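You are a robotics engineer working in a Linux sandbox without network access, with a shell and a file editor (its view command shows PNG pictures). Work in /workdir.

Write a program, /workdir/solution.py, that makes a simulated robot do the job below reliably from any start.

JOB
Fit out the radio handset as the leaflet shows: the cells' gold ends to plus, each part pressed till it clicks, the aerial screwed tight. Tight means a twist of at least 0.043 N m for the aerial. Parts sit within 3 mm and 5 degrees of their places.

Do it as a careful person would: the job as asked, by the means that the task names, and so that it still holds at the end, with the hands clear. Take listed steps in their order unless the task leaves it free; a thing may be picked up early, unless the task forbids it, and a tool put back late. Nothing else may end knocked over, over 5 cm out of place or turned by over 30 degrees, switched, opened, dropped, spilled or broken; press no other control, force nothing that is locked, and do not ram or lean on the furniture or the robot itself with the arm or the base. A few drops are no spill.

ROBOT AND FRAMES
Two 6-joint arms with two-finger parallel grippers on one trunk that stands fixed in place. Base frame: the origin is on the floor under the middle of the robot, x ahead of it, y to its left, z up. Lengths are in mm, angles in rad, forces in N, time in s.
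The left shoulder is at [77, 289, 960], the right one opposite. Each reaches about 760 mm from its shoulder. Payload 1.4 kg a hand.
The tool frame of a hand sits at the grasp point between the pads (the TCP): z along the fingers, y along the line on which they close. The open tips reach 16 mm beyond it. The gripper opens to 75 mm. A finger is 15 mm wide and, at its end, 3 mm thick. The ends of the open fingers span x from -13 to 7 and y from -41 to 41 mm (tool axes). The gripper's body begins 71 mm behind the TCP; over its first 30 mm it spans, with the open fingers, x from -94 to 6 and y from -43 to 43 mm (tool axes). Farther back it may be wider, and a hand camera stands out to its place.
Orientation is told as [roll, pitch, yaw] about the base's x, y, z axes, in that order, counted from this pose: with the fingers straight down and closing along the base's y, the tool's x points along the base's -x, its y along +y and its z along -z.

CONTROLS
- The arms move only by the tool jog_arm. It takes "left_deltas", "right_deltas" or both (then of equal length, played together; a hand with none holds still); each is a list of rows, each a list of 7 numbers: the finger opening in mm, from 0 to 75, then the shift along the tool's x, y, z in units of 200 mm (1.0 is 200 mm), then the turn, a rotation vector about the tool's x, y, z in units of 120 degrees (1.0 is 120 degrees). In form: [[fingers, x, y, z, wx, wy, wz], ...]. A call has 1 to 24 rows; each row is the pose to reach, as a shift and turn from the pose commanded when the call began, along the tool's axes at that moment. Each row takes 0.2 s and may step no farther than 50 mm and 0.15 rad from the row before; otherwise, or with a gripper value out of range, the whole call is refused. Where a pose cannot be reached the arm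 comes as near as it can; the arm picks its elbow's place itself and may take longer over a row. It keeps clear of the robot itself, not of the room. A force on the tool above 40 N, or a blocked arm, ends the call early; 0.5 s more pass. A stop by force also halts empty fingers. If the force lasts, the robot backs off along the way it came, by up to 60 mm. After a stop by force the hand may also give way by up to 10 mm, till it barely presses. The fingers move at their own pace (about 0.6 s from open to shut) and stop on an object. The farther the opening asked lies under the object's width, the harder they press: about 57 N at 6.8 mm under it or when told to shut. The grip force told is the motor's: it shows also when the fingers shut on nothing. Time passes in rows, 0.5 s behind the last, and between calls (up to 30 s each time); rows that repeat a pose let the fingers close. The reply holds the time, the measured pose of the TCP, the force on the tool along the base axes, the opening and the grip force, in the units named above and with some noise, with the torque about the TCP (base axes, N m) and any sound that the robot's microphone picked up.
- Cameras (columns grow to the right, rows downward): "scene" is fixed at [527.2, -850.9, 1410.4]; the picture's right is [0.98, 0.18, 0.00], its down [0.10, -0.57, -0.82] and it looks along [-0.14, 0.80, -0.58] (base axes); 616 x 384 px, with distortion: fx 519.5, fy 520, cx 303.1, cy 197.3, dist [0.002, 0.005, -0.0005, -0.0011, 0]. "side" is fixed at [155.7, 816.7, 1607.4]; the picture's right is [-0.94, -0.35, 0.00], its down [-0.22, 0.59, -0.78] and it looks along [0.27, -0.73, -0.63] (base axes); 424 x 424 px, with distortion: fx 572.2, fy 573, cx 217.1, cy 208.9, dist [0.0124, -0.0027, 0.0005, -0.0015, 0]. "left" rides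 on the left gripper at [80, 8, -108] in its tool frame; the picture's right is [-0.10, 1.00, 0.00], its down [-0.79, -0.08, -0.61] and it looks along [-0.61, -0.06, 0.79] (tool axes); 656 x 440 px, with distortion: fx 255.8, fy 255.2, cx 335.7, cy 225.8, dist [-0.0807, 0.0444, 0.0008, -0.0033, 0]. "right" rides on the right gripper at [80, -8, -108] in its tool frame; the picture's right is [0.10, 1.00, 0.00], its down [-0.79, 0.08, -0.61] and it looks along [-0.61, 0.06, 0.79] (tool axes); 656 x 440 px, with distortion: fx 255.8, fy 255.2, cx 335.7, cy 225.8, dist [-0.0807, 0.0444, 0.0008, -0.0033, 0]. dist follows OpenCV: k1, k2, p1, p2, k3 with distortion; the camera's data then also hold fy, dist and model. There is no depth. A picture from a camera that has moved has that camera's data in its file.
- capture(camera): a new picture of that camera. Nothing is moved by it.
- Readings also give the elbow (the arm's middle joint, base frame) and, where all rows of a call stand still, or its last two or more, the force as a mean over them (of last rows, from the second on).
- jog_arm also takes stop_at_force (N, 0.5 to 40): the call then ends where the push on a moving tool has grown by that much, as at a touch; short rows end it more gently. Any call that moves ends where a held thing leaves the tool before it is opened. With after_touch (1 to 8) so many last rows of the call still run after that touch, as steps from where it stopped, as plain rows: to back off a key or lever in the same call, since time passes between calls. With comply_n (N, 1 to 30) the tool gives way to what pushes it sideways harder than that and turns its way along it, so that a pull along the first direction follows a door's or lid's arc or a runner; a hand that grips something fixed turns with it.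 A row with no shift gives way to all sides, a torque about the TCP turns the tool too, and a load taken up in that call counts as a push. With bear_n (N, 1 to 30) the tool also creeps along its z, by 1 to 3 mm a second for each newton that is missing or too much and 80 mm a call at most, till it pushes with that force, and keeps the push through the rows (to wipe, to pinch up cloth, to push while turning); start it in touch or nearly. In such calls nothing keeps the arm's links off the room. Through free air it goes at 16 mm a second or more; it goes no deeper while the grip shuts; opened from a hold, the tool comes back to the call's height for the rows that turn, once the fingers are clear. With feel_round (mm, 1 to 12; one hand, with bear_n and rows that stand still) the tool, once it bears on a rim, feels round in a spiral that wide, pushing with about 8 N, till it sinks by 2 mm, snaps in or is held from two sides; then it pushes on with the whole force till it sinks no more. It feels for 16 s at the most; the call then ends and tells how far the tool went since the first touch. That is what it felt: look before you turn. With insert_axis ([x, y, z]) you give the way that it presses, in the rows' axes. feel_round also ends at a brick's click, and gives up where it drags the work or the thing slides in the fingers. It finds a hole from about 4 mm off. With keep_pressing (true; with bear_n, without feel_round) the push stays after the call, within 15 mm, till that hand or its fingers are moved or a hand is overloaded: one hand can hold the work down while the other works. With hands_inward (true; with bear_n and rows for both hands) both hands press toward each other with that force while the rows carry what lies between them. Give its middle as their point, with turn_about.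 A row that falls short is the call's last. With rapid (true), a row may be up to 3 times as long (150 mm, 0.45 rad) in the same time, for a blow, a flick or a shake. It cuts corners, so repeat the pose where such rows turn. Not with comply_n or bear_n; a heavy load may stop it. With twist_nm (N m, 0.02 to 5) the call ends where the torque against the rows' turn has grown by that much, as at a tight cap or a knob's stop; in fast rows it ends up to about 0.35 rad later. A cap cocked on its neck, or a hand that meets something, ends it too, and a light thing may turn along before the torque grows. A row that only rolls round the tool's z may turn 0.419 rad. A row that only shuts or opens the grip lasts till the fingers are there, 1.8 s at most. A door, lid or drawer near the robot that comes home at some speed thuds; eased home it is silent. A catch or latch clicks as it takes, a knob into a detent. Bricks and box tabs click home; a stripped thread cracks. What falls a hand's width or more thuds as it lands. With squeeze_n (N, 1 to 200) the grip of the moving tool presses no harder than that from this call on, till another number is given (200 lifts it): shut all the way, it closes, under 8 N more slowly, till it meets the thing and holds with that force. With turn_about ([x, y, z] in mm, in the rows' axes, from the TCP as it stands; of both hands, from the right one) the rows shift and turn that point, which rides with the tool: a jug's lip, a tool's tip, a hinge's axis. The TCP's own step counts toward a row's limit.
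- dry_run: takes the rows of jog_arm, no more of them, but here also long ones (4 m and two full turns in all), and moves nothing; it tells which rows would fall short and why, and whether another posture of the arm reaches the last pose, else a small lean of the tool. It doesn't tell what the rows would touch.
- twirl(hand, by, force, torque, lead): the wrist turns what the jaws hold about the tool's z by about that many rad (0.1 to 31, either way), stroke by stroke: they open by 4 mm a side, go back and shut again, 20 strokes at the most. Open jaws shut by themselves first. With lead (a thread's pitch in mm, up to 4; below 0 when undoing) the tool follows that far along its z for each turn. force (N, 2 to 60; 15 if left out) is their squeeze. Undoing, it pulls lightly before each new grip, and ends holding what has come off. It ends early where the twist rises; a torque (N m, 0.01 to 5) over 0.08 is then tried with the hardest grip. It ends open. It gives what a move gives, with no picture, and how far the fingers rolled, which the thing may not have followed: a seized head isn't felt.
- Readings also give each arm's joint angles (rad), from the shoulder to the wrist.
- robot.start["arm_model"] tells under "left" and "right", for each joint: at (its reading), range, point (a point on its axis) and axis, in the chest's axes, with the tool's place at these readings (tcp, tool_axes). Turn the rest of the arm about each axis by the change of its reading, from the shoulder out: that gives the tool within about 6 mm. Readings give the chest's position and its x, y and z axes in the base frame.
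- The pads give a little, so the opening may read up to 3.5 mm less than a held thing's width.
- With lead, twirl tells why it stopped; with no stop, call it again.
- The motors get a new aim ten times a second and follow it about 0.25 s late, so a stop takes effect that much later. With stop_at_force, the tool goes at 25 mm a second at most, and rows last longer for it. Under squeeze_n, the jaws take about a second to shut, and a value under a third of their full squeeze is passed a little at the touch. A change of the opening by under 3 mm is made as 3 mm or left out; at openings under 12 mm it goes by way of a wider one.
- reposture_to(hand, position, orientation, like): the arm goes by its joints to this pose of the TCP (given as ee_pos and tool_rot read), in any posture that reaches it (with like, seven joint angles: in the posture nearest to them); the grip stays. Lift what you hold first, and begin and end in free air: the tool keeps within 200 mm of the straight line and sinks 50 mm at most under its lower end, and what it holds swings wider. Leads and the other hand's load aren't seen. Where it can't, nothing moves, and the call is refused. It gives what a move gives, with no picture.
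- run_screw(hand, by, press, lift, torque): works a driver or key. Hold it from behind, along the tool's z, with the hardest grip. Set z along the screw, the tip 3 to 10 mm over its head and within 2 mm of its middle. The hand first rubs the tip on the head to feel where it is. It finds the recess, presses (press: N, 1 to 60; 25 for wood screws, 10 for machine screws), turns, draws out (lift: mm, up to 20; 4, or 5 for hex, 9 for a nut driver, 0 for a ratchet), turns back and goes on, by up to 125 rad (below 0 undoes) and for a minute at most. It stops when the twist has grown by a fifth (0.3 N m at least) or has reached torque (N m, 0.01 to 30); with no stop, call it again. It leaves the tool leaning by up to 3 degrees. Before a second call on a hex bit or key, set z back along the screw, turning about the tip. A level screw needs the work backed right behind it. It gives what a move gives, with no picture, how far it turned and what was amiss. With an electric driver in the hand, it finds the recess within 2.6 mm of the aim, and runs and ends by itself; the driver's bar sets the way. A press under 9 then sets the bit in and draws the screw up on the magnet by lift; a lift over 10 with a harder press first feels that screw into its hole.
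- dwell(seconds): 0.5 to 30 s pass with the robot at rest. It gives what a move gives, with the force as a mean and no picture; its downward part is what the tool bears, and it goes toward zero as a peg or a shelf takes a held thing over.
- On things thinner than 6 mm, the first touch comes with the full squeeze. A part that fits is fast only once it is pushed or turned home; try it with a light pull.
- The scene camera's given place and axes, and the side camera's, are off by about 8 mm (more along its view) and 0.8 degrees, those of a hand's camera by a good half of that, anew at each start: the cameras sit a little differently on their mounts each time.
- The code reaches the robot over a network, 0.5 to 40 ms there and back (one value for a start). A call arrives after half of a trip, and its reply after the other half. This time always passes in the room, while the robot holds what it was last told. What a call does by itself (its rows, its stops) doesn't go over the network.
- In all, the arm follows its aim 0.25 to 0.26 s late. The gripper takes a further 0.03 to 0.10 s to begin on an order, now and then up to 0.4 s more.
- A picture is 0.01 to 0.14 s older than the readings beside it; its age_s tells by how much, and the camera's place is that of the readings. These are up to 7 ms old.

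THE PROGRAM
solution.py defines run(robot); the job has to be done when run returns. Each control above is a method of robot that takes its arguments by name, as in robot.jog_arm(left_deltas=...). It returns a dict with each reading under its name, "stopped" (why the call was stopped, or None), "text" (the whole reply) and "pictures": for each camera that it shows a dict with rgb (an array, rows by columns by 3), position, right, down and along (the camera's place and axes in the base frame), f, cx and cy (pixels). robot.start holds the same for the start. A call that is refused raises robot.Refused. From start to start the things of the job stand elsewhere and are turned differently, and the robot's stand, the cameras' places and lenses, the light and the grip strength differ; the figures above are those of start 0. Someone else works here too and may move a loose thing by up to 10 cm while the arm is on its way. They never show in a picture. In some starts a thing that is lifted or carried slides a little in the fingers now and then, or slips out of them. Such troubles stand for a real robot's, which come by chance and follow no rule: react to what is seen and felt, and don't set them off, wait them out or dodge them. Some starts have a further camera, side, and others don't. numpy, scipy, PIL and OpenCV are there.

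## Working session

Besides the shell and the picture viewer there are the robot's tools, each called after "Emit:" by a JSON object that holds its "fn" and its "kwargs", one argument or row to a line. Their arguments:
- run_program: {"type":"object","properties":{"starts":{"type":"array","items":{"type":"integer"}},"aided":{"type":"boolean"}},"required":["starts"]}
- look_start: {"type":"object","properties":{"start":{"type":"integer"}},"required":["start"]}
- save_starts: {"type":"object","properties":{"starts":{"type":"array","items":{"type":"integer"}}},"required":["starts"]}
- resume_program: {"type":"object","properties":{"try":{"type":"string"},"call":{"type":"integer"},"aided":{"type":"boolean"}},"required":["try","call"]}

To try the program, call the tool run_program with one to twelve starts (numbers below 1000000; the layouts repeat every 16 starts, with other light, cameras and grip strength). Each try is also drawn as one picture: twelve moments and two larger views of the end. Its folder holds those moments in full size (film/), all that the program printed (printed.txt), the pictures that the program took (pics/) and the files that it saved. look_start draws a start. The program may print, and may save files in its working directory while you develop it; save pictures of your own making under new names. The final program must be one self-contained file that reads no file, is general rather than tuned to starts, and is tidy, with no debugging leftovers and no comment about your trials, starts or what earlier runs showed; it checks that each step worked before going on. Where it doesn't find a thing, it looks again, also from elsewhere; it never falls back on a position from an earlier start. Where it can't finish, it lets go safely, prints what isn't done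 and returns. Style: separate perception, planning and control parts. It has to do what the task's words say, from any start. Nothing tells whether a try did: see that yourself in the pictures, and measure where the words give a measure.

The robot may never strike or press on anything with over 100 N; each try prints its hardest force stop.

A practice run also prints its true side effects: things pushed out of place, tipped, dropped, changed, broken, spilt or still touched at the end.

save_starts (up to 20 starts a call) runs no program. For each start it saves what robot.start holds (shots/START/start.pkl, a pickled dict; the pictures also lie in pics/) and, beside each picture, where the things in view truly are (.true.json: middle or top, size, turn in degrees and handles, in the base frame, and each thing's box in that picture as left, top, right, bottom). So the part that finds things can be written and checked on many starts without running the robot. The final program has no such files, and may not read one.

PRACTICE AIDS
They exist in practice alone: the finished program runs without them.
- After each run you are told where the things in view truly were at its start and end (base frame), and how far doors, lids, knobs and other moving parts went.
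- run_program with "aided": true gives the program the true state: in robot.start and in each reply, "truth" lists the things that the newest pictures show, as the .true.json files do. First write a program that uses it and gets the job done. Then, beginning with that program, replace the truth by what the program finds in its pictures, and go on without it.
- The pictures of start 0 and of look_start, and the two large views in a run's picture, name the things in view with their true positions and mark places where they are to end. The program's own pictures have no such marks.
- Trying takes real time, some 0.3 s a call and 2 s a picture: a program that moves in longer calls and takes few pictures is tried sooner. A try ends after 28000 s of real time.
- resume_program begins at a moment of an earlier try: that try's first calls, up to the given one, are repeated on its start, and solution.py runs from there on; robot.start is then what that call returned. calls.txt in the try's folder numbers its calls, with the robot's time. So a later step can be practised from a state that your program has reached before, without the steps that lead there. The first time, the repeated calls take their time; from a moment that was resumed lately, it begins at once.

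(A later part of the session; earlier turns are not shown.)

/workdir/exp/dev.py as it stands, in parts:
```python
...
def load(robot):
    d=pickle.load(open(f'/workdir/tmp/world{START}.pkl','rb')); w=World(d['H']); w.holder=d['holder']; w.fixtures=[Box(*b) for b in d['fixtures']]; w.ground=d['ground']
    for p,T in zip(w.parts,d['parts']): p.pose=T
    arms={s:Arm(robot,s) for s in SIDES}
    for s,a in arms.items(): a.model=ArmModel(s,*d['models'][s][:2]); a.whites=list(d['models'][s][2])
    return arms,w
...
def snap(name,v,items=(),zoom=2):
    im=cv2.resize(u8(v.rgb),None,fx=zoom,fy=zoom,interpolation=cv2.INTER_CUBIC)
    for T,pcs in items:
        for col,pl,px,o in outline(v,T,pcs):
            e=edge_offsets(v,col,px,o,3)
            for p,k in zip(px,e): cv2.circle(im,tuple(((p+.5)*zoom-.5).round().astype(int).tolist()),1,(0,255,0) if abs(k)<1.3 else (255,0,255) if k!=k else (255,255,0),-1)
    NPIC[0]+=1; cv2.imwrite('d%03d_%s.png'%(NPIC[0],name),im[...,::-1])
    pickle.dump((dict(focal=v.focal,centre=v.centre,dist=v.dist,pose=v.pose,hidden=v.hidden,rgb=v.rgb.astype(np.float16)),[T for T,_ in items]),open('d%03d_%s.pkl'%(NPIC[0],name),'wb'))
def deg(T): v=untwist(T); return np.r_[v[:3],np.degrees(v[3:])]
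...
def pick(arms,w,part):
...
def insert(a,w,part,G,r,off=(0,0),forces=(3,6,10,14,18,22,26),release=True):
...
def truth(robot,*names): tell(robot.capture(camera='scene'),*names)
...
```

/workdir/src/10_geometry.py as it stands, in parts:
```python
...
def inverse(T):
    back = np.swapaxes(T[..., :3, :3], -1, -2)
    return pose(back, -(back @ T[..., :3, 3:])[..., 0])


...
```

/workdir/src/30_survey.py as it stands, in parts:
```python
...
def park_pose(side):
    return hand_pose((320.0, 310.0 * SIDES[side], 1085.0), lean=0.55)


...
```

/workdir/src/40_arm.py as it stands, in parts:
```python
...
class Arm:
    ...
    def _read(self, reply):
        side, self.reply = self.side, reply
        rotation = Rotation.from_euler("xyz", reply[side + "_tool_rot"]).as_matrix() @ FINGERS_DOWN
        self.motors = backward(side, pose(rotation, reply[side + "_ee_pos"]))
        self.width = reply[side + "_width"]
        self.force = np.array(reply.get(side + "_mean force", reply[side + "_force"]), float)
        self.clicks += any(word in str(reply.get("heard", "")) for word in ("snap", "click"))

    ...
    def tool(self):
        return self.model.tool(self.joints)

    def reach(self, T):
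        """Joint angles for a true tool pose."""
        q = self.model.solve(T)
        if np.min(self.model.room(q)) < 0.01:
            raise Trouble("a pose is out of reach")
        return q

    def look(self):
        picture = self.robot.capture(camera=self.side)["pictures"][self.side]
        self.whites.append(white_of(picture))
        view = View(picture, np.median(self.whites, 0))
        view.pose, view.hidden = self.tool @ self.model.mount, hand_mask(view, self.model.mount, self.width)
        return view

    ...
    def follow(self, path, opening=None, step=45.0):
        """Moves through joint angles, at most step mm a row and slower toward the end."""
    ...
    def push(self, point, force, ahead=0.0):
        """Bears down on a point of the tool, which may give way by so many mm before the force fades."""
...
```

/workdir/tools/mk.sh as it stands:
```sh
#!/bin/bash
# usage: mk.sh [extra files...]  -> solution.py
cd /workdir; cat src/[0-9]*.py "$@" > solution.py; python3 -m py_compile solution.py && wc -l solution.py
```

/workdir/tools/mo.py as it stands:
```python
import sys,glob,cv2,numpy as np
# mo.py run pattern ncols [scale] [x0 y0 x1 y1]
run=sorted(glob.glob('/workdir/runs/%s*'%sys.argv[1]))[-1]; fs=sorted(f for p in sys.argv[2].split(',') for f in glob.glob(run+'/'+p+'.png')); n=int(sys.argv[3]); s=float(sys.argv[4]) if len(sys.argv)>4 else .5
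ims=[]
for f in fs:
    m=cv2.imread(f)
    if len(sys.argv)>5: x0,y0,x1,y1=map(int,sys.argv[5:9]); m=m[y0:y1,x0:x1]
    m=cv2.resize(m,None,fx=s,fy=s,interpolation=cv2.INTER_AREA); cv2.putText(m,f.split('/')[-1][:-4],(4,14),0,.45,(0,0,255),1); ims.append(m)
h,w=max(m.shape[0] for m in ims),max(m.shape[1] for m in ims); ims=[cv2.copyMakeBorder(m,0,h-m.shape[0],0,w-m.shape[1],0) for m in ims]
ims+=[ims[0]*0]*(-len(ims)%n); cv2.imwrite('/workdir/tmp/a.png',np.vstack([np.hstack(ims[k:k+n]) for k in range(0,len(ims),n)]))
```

View /workdir/tmp/a.png

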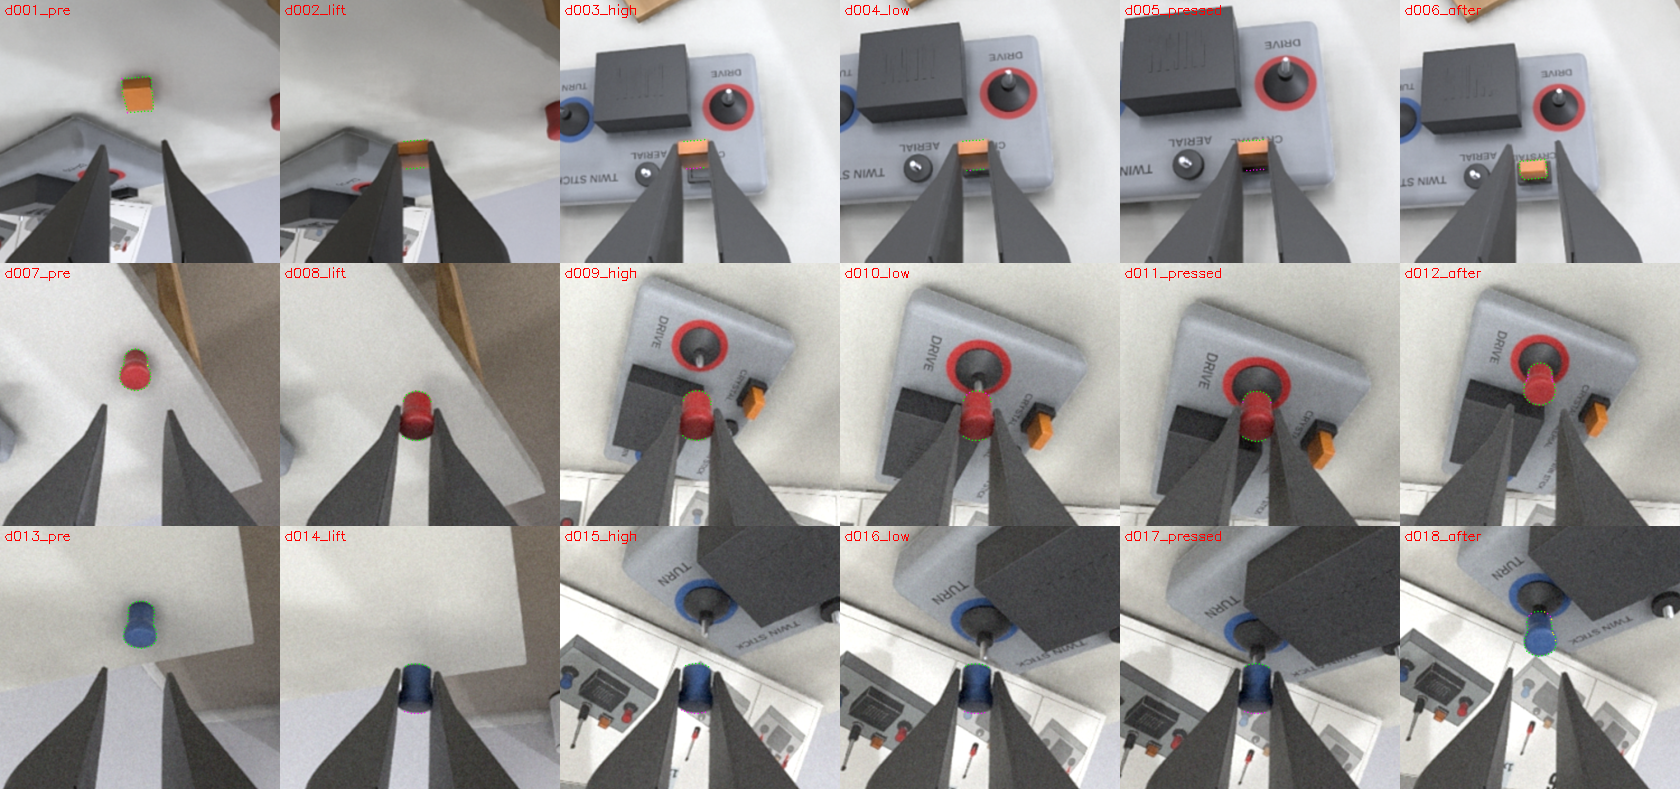

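```bash
cd /workdir && sed -n 22,45p runs/022_start0/printed.txt; cat src/40_arm.py | sed -n 60,200p
```

```text
   T radio handset [508.0, -41.0, 767.0] -16.0 0 [740.0, 794.0] {}
   T crystal [481.0, 9.0, 782.0] 164.0 180 [770.0, 794.0] {}
red knob right lean 10 seen 1.00 [-1.31  0.05 -0.18]
  miss [-0.95  0.14 -0.22]
  width 16.1 56.8 [-0.34 -0.1   0.06  0.11 -0.11 -0.  ]
  held 1.00 [0.07 0.03 0.57] [ 0.  -1.6 -0. ]
  seat lean 8
  handset moved [-0.22 -0.79 -0.43 -0.06 -0.14 -0.01] sd [1.65 2.41 0.57]
  held 1.00 [ 0.26 -0.11 -0.15] [ 0.25  0.64 -0.03]
  handset moved [-1.25  0.12 -0.03 -0.02 -0.05 -0.  ] sd [2.98 2.64 0.55]
  held 0.55 [-0.04  0.22 -0.1 ] [0.05 0.41 0.04]
  trimmed 0.51 in 20s [-0.06 -0.47  9.76 -0.52  0.85  0.02]
   low [-0.56 -0.43  3.03 -0.17  1.31  0.01] [-1.6 -0.9  1. ] w 16.1 
   3 [-1.14  0.13  2.22 -0.17  1.31  0.07] [1.1 0.4 1.5] w 16.1 
   6 [-1.58  0.19  0.41 -0.23  1.3   0.17] [-0.1  0.2  5. ] w 16.1 
   10 [-1.68 -0.17 -0.2  -0.28  1.28  0.16] [-0.3 -0.1  7.9] w 16.1 
   14 [-1.55 -0.58 -0.6  -0.37  1.2   0.14] [ 0.1  0.1 11.8] w 16.1 
   18 [-1.65 -0.63 -2.3  -0.37  1.2   0.14] [-0.9  1.2 16.6] w 16.1 snap
  held 0.81 [-0.06 -0.24 -0.46] [-0.04  0.96 -0.  ]
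  handset moved [-1.24 -0.67 -1.78 -0.08 -0.08  0.32] sd [2.75 2.56 0.51]
   seen [-0.31  0.07  0.02 -0.5   2.22 -0.16] [-0.9  1.2 16.6] w 16.1 snap
   eased [-0.11 -0.06  0.31 -0.28  2.1   0.15] [-2.9 -1.3  0.8] w 16.1 
  handset moved [ 1.14 -0.19  0.98 -0.01 -0.13  0.05] sd [2.07 0.97 0.56]
  after 0.67 [-60.84  -8.27  54.54   0.41   0.7   -0.01]
        self.aim = self.motors
        try:
            self._read(self.robot.reposture_to(hand=self.side, position=T[:3, 3].tolist(), orientation=angles.tolist(),
                                               like=np.insert(self.motors, 2, 0.0).tolist()))
            self.aim_known = True
        except self.robot.Refused:
            self.aim_known = False

    def play(self, aims, opening=None, **options):
        """Sends motor aims as rows, with further rows between those that lie far apart."""
        self.opening = self.opening if opening is None else float(np.clip(opening, 0, WIDE_OPEN))
        way = [self.aim]
        for aim in aims:
            step = jacobian(self.side, (aim + way[-1]) / 2) @ (aim - way[-1])
            count = int(max(np.linalg.norm(step[:3]) / 38, np.linalg.norm(step[3:]) / 0.12)) + 1
            way += list(np.linspace(way[-1], aim, count + 1)[1:])
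        for first in range(1, len(way), 24):
            part, before = np.array(way[first:first + 24]), self.motors
            deltas = untwist(inverse(forward(self.side, self.aim)) @ forward(self.side, part))
            rows = np.insert(deltas / np.repeat([200, np.radians(120)], 3), 0, self.opening, axis=1)
            self._read(self.robot.jog_arm(**{self.side + "_deltas": rows.tolist()}, **options))
            self.aim = part[-1]
            moved = np.abs(self.motors - before) > 0.004
            self.drive = np.where(moved | (len(part) > 5), np.tanh((self.aim - self.motors) / 0.003), self.drive)
            if self.reply["stopped"] or any("out of reach" in key for key in self.reply):
                self.aim, self.aim_known = self.motors, False
                raise Trouble("the %s arm stopped: %s" % (self.side, self.reply["stopped"] or "out of reach"))

    def follow(self, path, opening=None, step=45.0):
        """Moves through joint angles, at most step mm a row and slower toward the end."""
        if not self.aim_known:
            self.regain_aim()
        path = np.vstack([self.joints, path])
        run = np.append(0, np.cumsum(np.linalg.norm(np.diff(path, axis=0) * LEVERS, axis=1) + 1e-6))
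        share = np.linspace(0, 1, int(1.4 * run[-1] / step) + 4)
        at = run[-1] * (1 - (1 - share) ** 1.4)
        way = np.stack([np.interp(at, run, column) for column in path.T], -1)
        drive = np.tanh(np.diff(way, axis=0) / np.diff(at)[:, None] * run[-1] / 0.004)
        aims = self.model.motors(way[1:], drive) + 0.85 * FRICTION * drive
        self.play([*aims, aims[-1]], opening)

    def glide(self, T, opening=None, step=15.0):
        """Moves the tool along a straight line."""
        self.follow(self.reach(blend(self.tool, T, np.linspace(0, 1, 9)[1:])), opening, step)

    def grip(self, opening, **options):
        self.play([self.aim] * 3, opening, **options)

    def slopes(self, q, point):
        """Shift of a point of the tool, and the tool's turn, for each joint."""
        slopes = jacobian(self.side, q)
        slopes[:3] += np.cross(slopes[3:].T, forward(self.side, q)[:3, :3] @ point).T
        return np.vstack([self.model.base[:3, :3] @ slopes[:3], self.model.base[:3, :3] @ slopes[3:]])

    def rest(self):
        """Aims that leave every joint where it is, held by its friction."""
        return self.motors + 0.3 * FRICTION * self.drive

    def stroke(self, q, run):
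        """Backs the joints off by their runs and brings them to q; those without a run rest."""
        signs, drive = np.sign(run), self.drive
        target, slot = self.model.motors(q, signs), (np.int32(signs < 0), np.arange(6))
        back, start, end = (np.where(signs, aim, self.rest()) for aim in (
            target - run + FRICTION * np.tanh((target - run - self.motors) / 0.01), target - run + 0.3 * signs * FRICTION,
            target + 0.8 * signs * FRICTION - self.stroke_bias[slot]))
        self.play([(self.aim + back) / 2, back, back, *np.linspace(start, end, 5), end, end])
        self.drive = np.where(signs, signs, drive)
        self.stroke_bias[slot] += 0.2 * np.abs(signs) * np.clip(self.motors - target, -0.01, 0.01)

    def run_from_above(self, q, point, height=16.0):
        """Runs for all joints that together bring a point of the tool straight down."""
        slopes, options = self.slopes(q, point)[:3], []
        for signs in block(*[(-1, 1)] * 6):
            steps = slopes * signs * RUN_UP
            more, lack = optimize.nnls(np.vstack([steps, np.eye(6)]), np.append(-height * Z - steps.sum(1), np.zeros(6)))
            options.append((lack + 0.3 * np.maximum(steps[2] * (1 + more), 0).sum(), signs * RUN_UP * (1 + more)))
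        return min(options, key=lambda option: option[0])[1]

    def miss(self, T, point):
        return apply(self.tool, point) - apply(T, point)

    def settle(self, T, point, tolerance, tries=3):
        """Brings a point of the tool down to where it lies at pose T, with all joints."""
        q = self.reach(T)
        for _ in range(tries):
            self.stroke(q, self.run_from_above(q, point))
            if np.linalg.norm(self.miss(T, point)) < tolerance:
                break

    def landing(self, point, level):
        """Where a point of the tool meets a level if the shoulder alone lowers it."""
        place, way = apply(self.tool, point), self.slopes(self.joints, point)[:3, 1]
        return place + way * (level - place[2]) / way[2]

    def trim(self, point, goal, tolerance, tries=8):
        """Swings the wrist till the shoulder alone would lower a point of the tool onto the goal."""
        for _ in range(tries):
            error = (goal - self.landing(point, goal[2]))[:2]
            if np.linalg.norm(error) < tolerance:
                break
            slopes = self.slopes(self.joints, point)[:3]
            steps = np.linalg.solve((slopes[:2, 3:5] - np.outer(slopes[:2, 1] / slopes[2, 1], slopes[2, 3:5])), error)
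            needed = np.abs(steps) * np.linalg.norm(slopes[:, 3:5], axis=0) > 0.6 * tolerance
            q, run = self.joints, np.zeros(6)
            q[3:5] += steps
            run[3:5] = needed * RUN_UP[3:5] * np.where(slopes[2, 3:5] > 0, -1, 1)
            self.stroke(q, run)
        return np.linalg.norm((goal - self.landing(point, goal[2]))[:2])

    def lower(self, point, depth):
        """Lowers a point of the tool by the shoulder alone."""
        start, end = self.rest(), self.rest()
        start[1] = self.motors[1] + 0.7 * FRICTION[1]
        end[1] = self.motors[1] + FRICTION[1] - depth / self.slopes(self.joints, point)[2, 1]
        drive = self.drive
        self.play([*np.linspace(start, end, 5), end])
        self.drive = np.where(np.arange(6) == 1, 1.0, drive)

    def push(self, point, force, ahead=0.0):
        """Bears down on a point of the tool, which may give way by so many mm before the force fades."""
        slopes = self.slopes(self.joints, point)
        way = np.linalg.lstsq(slopes, np.append(-ahead * Z, np.zeros(3)), rcond=None)[0]
        aim = self.motors + way - force * slopes[2] / STIFFNESS
        drive = self.drive
        self.play([*np.linspace(self.aim, aim, 4)[1:], aim])
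        self.drive = drive
```

View /workdir/runs/022_start0/film.png

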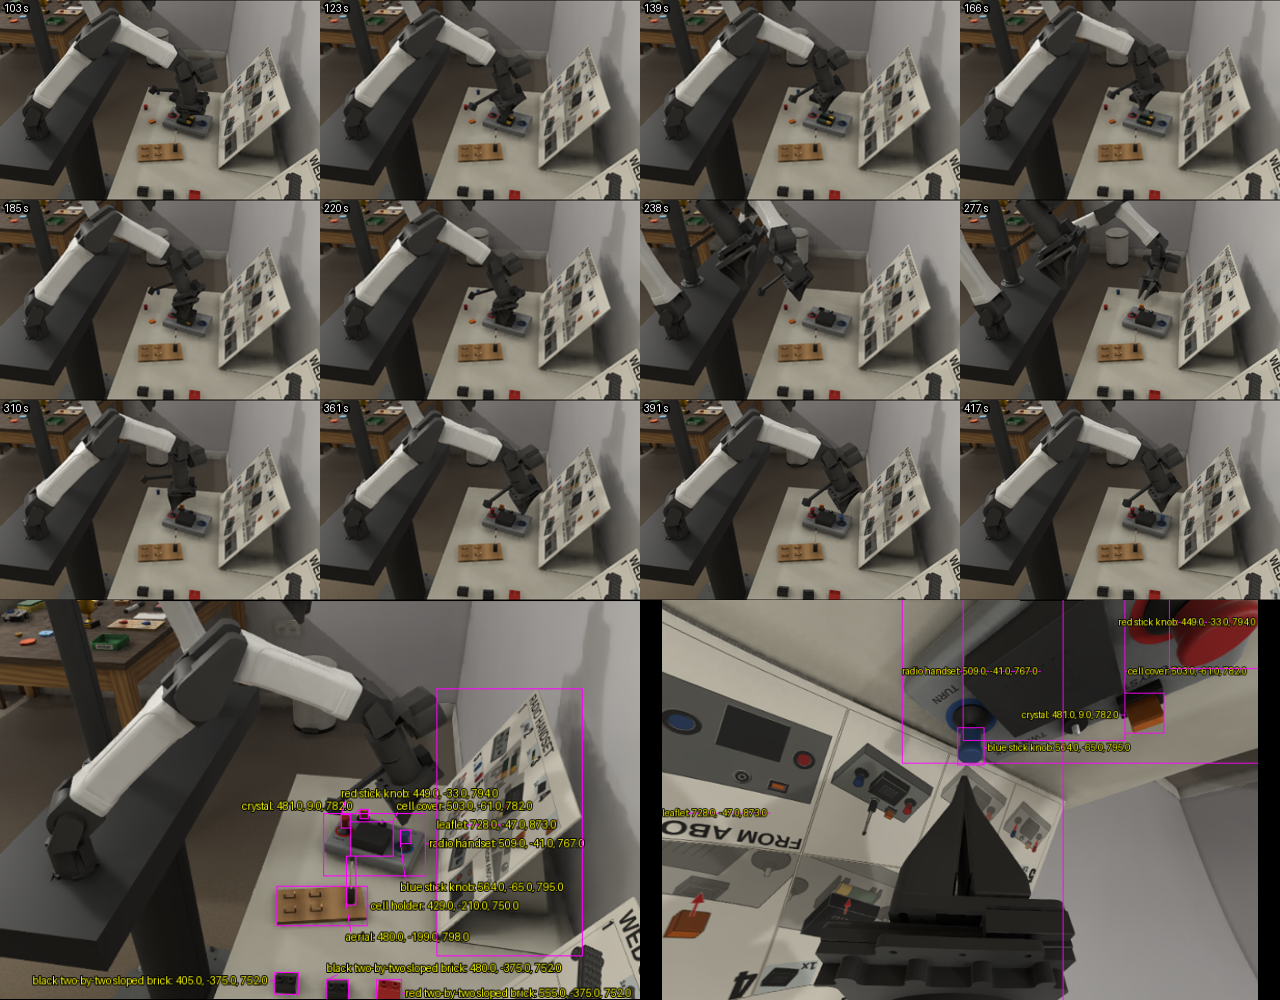

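```bash
cd /workdir && cat >> exp/dev.py <<'E'
def other(reply): return {k:v for k,v in reply.items() if k not in ('text','pictures','truth','clock','taken','chest position','chest axes') and not k.startswith(('left_','right_','left joints','right joints'))}
E
cat > exp/e4.py <<'E'
def run(robot):
    arms,w=load(robot)
    for s,a in arms.items(): a.follow([a.reach(park_pose(s))])
    part=w.parts[6]; a,G,r=pick(arms,w,part); G=insert(a,w,part,G,r,forces=(2,4,6),release=False); truth(robot,'aerial','handset')
    tip=np.array([0,0,32.]); a.push(tip,2)
    for k in range(4):
        c=a.reply['clock']; rep=robot.twirl(hand=a.side,by=6.28,force=10,torque=0.06,lead=1.0); a._read(rep); a.aim_known=False
        print(k,'%.0fs'%(rep['clock']-c),other(rep),deg(inverse(w.handset)@a.tool@G),a.width)
        if k==0: print(rep['text'])
        truth(robot,'aerial','handset'); snap('tw',a.look())
E
tools/mk.sh exp/dev.py exp/e4.py
```

```text
1508 solution.py
```

Emit:
{"fn": "run_program", "kwargs": {
  "starts": [12],
  "aided": true
}}

```text
start 12: the program ran to its end; ended at 118 s after 46 calls; force stops 0; side effects: none; picture: runs/023_start12/film.png
truly, at the start (base frame, mm): radio handset middle [345.0, 84.0, 767.0], turned -147.0 degrees; green cell middle [466.0, -96.0, 747.0], turned 112.0 degrees; green cell middle [300.0, -202.0, 747.0], turned -60.0 degrees; cell cover middle [521.0, 26.0, 752.0], turned -53.0 degrees; crystal middle [551.0, 187.0, 744.0], turned -166.0 degrees; red stick knob middle [538.0, 143.0, 750.0], turned 30.0 degrees; blue stick knob middle [620.0, 81.0, 750.0], turned 153.0 degrees; aerial middle [293.0, -89.0, 798.0], turned -137.0 degrees; cell holder middle [257.0, -51.0, 750.0], turned -137.0 degrees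; black two-by-two sloped brick middle [180.0, -216.0, 752.0], turned 52.0 degrees; red two-by-two sloped brick middle [233.0, -269.0, 752.0], turned -135.0 degrees; leaflet middle [614.0, -150.0, 873.0], turned -137.0 degrees
truly, at the end (base frame, mm): radio handset middle [345.0, 84.0, 767.0], turned -147.0 degrees; green cell middle [466.0, -96.0, 747.0], turned 112.0 degrees; green cell middle [300.0, -202.0, 747.0], turned -60.0 degrees; cell cover middle [521.0, 26.0, 752.0], turned -53.0 degrees; crystal middle [551.0, 187.0, 744.0], turned -166.0 degrees; red stick knob middle [538.0, 143.0, 750.0], turned 30.0 degrees; blue stick knob middle [620.0, 81.0, 750.0], turned 153.0 degrees; aerial middle [428.0, 79.0, 778.0], turned 60.0 degrees; cell holder middle [256.0, -50.0, 750.0], turned -137.0 degrees; leaflet middle [614.0, -150.0, 873.0], turned -137.0 degrees; black two-by-two sloped brick middle [180.0, -216.0, 752.0], turned 52.0 degrees; red two-by-two sloped brick middle [233.0, -269.0, 752.0], turned -135.0 degrees; leaflet middle [201.0, -568.0, 873.0], turned -135.0 degrees
8  0.14  0.27 -0.13]
   low [-0.33  0.05  6.52 -0.49 -0.39 -0.08] [-2.3  2.8  4.3] w 13.7 
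   2 [-0.91  0.23  6.91 -0.49 -0.32  0.03] [-1.7  1.4  4.2] w 13.7 
   4 [-1.36  0.07  6.72 -0.49 -0.32  0.15] [ 0.7 -1.   5.4] w 13.7 
   6 [-0.66  0.27  6.41 -0.49 -0.33 -0.08] [-0.1 -1.3  7.5] w 13.7 
  held 0.28 [1.15 0.37 2.94] [-0.78  7.03  0.15]
  handset moved [-0.89 -0.39 -0.92  0.04 -0.02 -0.  ] sd [0.69 0.34 0.27]
   seen [ 0.26  0.71  7.31 -0.53 -0.31 -0.08] [-0.1 -1.3  7.5] w 13.7 
   T radio handset [345.0, 84.0, 767.0] -147.0 0 [740.0, 794.0] {}
   T aerial [369.0, 48.0, 833.0] -118.0 8 [783.0, 884.0] {}
0 47s {'stopped': 'the grip shut on nothing', 'fingers rolled': 0.07, 'strokes': 1} [ -4.47  47.57 115.49  -0.67   1.94 161.93] 0.0
clock: 111.6
left_ee_pos: [371.9, 32.7, 849.9]
left_tool_rot: [-0.093, -0.145, 0.492]
left_force: [0.0, -0.1, 0.4]
left_mean force: [-0.21, 0.07, 0.53]
left_wrist_torque: [0.03, 0.04, 0.02]
left_width: 0.0
left_grip_force: 40.4
left_joint angles: [0.649, 0.552, 0.0, 1.63, 0.815, 1.663, 1.127]
left_elbow: [186.0, 204.2, 1185.0]
right_ee_pos: [322.6, -319.8, 1089.4]
right_tool_rot: [-0.007, -0.578, -0.073]
right_force: [3.2, 2.0, 3.5]
right_mean force: [2.22, 1.07, 3.19]
right_wrist_torque: [0.0, 0.07, -0.01]
right_width: 75.0
right_grip_force: 0.0
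right_joint angles: [-0.07, -0.312, 0.0, 1.7, 1.175, 1.578, 0.002]
right_elbow: [-1.0, -296.1, 1210.9]
chest position: [0.1, -0.1, 960.0]
chest axes: [[1.0, 0.0, 0.0], [0.0, 1.0, 0.0], [0.0, 0.0, 1.0]]
fingers rolled: 0.07
strokes: 1
stopped: the grip shut on nothing
   T radio handset [345.0, 84.0, 767.0] -147.0 0 [740.0, 794.0] {}
   T aerial [428.0, 79.0, 778.0] 60.0 103 [758.0, 798.0] {}
1 2s {'stopped': 'the jaws are shut, and hold nothing', 'fingers rolled': 0.0, 'strokes': 0} [ -4.47  47.57 115.49  -0.67   1.94 161.93] 0.0
   T radio handset [345.0, 84.0, 767.0] -147.0 0 [740.0, 794.0] {}
   T aerial [428.0, 79.0, 778.0] 60.0 103 [758.0, 798.0] {}
2 2s {'stopped': 'the jaws are shut, and hold nothing', 'fingers rolled': 0.0, 'strokes': 0} [ -4.47  47.57 115.49  -0.67   1.94 161.93] 0.0
   T radio handset [345.0, 84.0, 767.0] -147.0 0 [740.0, 794.0] {}
   T aerial [428.0, 79.0, 778.0] 60.0 103 [758.0, 798.0] {}
3 2s {'stopped': 'the jaws are shut, and hold nothing', 'fingers rolled': 0.0, 'strokes': 0} [ -4.47  47.57 115.49  -0.67   1.94 161.93] 0.0
   T radio handset [345.0, 84.0, 767.0] -147.0 0 [740.0, 794.0] {}
   T aerial [428.0, 79.0, 778.0] 60.0 103 [758.0, 798.0] {}
```

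```bash
cd /workdir && cat runs/023_start12/printed.txt | cut -c1-260; python3 tools/mo.py 023 'd0*' 5 0.6 400 60 940 640
```

```text
aerial left lean 0 seen 0.92 [-1.36 -0.6   0.4 ]
  miss [-0.21 -1.97  4.74]
  width 13.7 52.3 [ 0.41 -0.39 -0.23  0.1   0.44 -0.03]
  held 0.86 [1.27 0.32 0.81] [-1.26 -0.5  -0.04]
  seat lean 2
  handset moved [ 0.08  0.66  1.45  0.08 -0.15 -0.06] sd [1.41 0.6  0.41]
  held 0.79 [-0.21 -0.14 -0.16] [-0.27  0.14 -0.03]
  handset moved [ 0.96 -0.16 -0.91  0.07 -0.15 -0.06] sd [0.9  0.4  0.31]
  held 0.58 [ 1.64  0.39 -0.05] [-0.72  8.54 -0.  ]
  trimmed 0.13 in 13s [ 0.66 -1.04  9.98  0.14  0.27 -0.13]
   low [-0.33  0.05  6.52 -0.49 -0.39 -0.08] [-2.3  2.8  4.3] w 13.7 
   2 [-0.91  0.23  6.91 -0.49 -0.32  0.03] [-1.7  1.4  4.2] w 13.7 
   4 [-1.36  0.07  6.72 -0.49 -0.32  0.15] [ 0.7 -1.   5.4] w 13.7 
   6 [-0.66  0.27  6.41 -0.49 -0.33 -0.08] [-0.1 -1.3  7.5] w 13.7 
  held 0.28 [1.15 0.37 2.94] [-0.78  7.03  0.15]
  handset moved [-0.89 -0.39 -0.92  0.04 -0.02 -0.  ] sd [0.69 0.34 0.27]
   seen [ 0.26  0.71  7.31 -0.53 -0.31 -0.08] [-0.1 -1.3  7.5] w 13.7 
   T radio handset [345.0, 84.0, 767.0] -147.0 0 [740.0, 794.0] {}
   T aerial [369.0, 48.0, 833.0] -118.0 8 [783.0, 884.0] {}
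0 47s {'stopped': 'the grip shut on nothing', 'fingers rolled': 0.07, 'strokes': 1} [ -4.47  47.57 115.49  -0.67   1.94 161.93] 0.0
clock: 111.6
left_ee_pos: [371.9, 32.7, 849.9]
left_tool_rot: [-0.093, -0.145, 0.492]
left_force: [0.0, -0.1, 0.4]
left_mean force: [-0.21, 0.07, 0.53]
left_wrist_torque: [0.03, 0.04, 0.02]
left_width: 0.0
left_grip_force: 40.4
left_joint angles: [0.649, 0.552, 0.0, 1.63, 0.815, 1.663, 1.127]
left_elbow: [186.0, 204.2, 1185.0]
right_ee_pos: [322.6, -319.8, 1089.4]
right_tool_rot: [-0.007, -0.578, -0.073]
right_force: [3.2, 2.0, 3.5]
right_mean force: [2.22, 1.07, 3.19]
right_wrist_torque: [0.0, 0.07, -0.01]
right_width: 75.0
right_grip_force: 0.0
right_joint angles: [-0.07, -0.312, 0.0, 1.7, 1.175, 1.578, 0.002]
right_elbow: [-1.0, -296.1, 1210.9]
chest position: [0.1, -0.1, 960.0]
chest axes: [[1.0, 0.0, 0.0], [0.0, 1.0, 0.0], [0.0, 0.0, 1.0]]
fingers rolled: 0.07
strokes: 1
stopped: the grip shut on nothing
   T radio handset [345.0, 84.0, 767.0] -147.0 0 [740.0, 794.0] {}
   T aerial [428.0, 79.0, 778.0] 60.0 103 [758.0, 798.0] {}
1 2s {'stopped': 'the jaws are shut, and hold nothing', 'fingers rolled': 0.0, 'strokes': 0} [ -4.47  47.57 115.49  -0.67   1.94 161.93] 0.0
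   T radio handset [345.0, 84.0, 767.0] -147.0 0 [740.0, 794.0] {}
   T aerial [428.0, 79.0, 778.0] 60.0 103 [758.0, 798.0] {}
2 2s {'stopped': 'the jaws are shut, and hold nothing', 'fingers rolled': 0.0, 'strokes': 0} [ -4.47  47.57 115.49  -0.67   1.94 161.93] 0.0
   T radio handset [345.0, 84.0, 767.0] -147.0 0 [740.0, 794.0] {}
   T aerial [428.0, 79.0, 778.0] 60.0 103 [758.0, 798.0] {}
3 2s {'stopped': 'the jaws are shut, and hold nothing', 'fingers rolled': 0.0, 'strokes': 0} [ -4.47  47.57 115.49  -0.67   1.94 161.93] 0.0
   T radio handset [345.0, 84.0, 767.0] -147.0 0 [740.0, 794.0] {}
   T aerial [428.0, 79.0, 778.0] 60.0 103 [758.0, 798.0] {}
```

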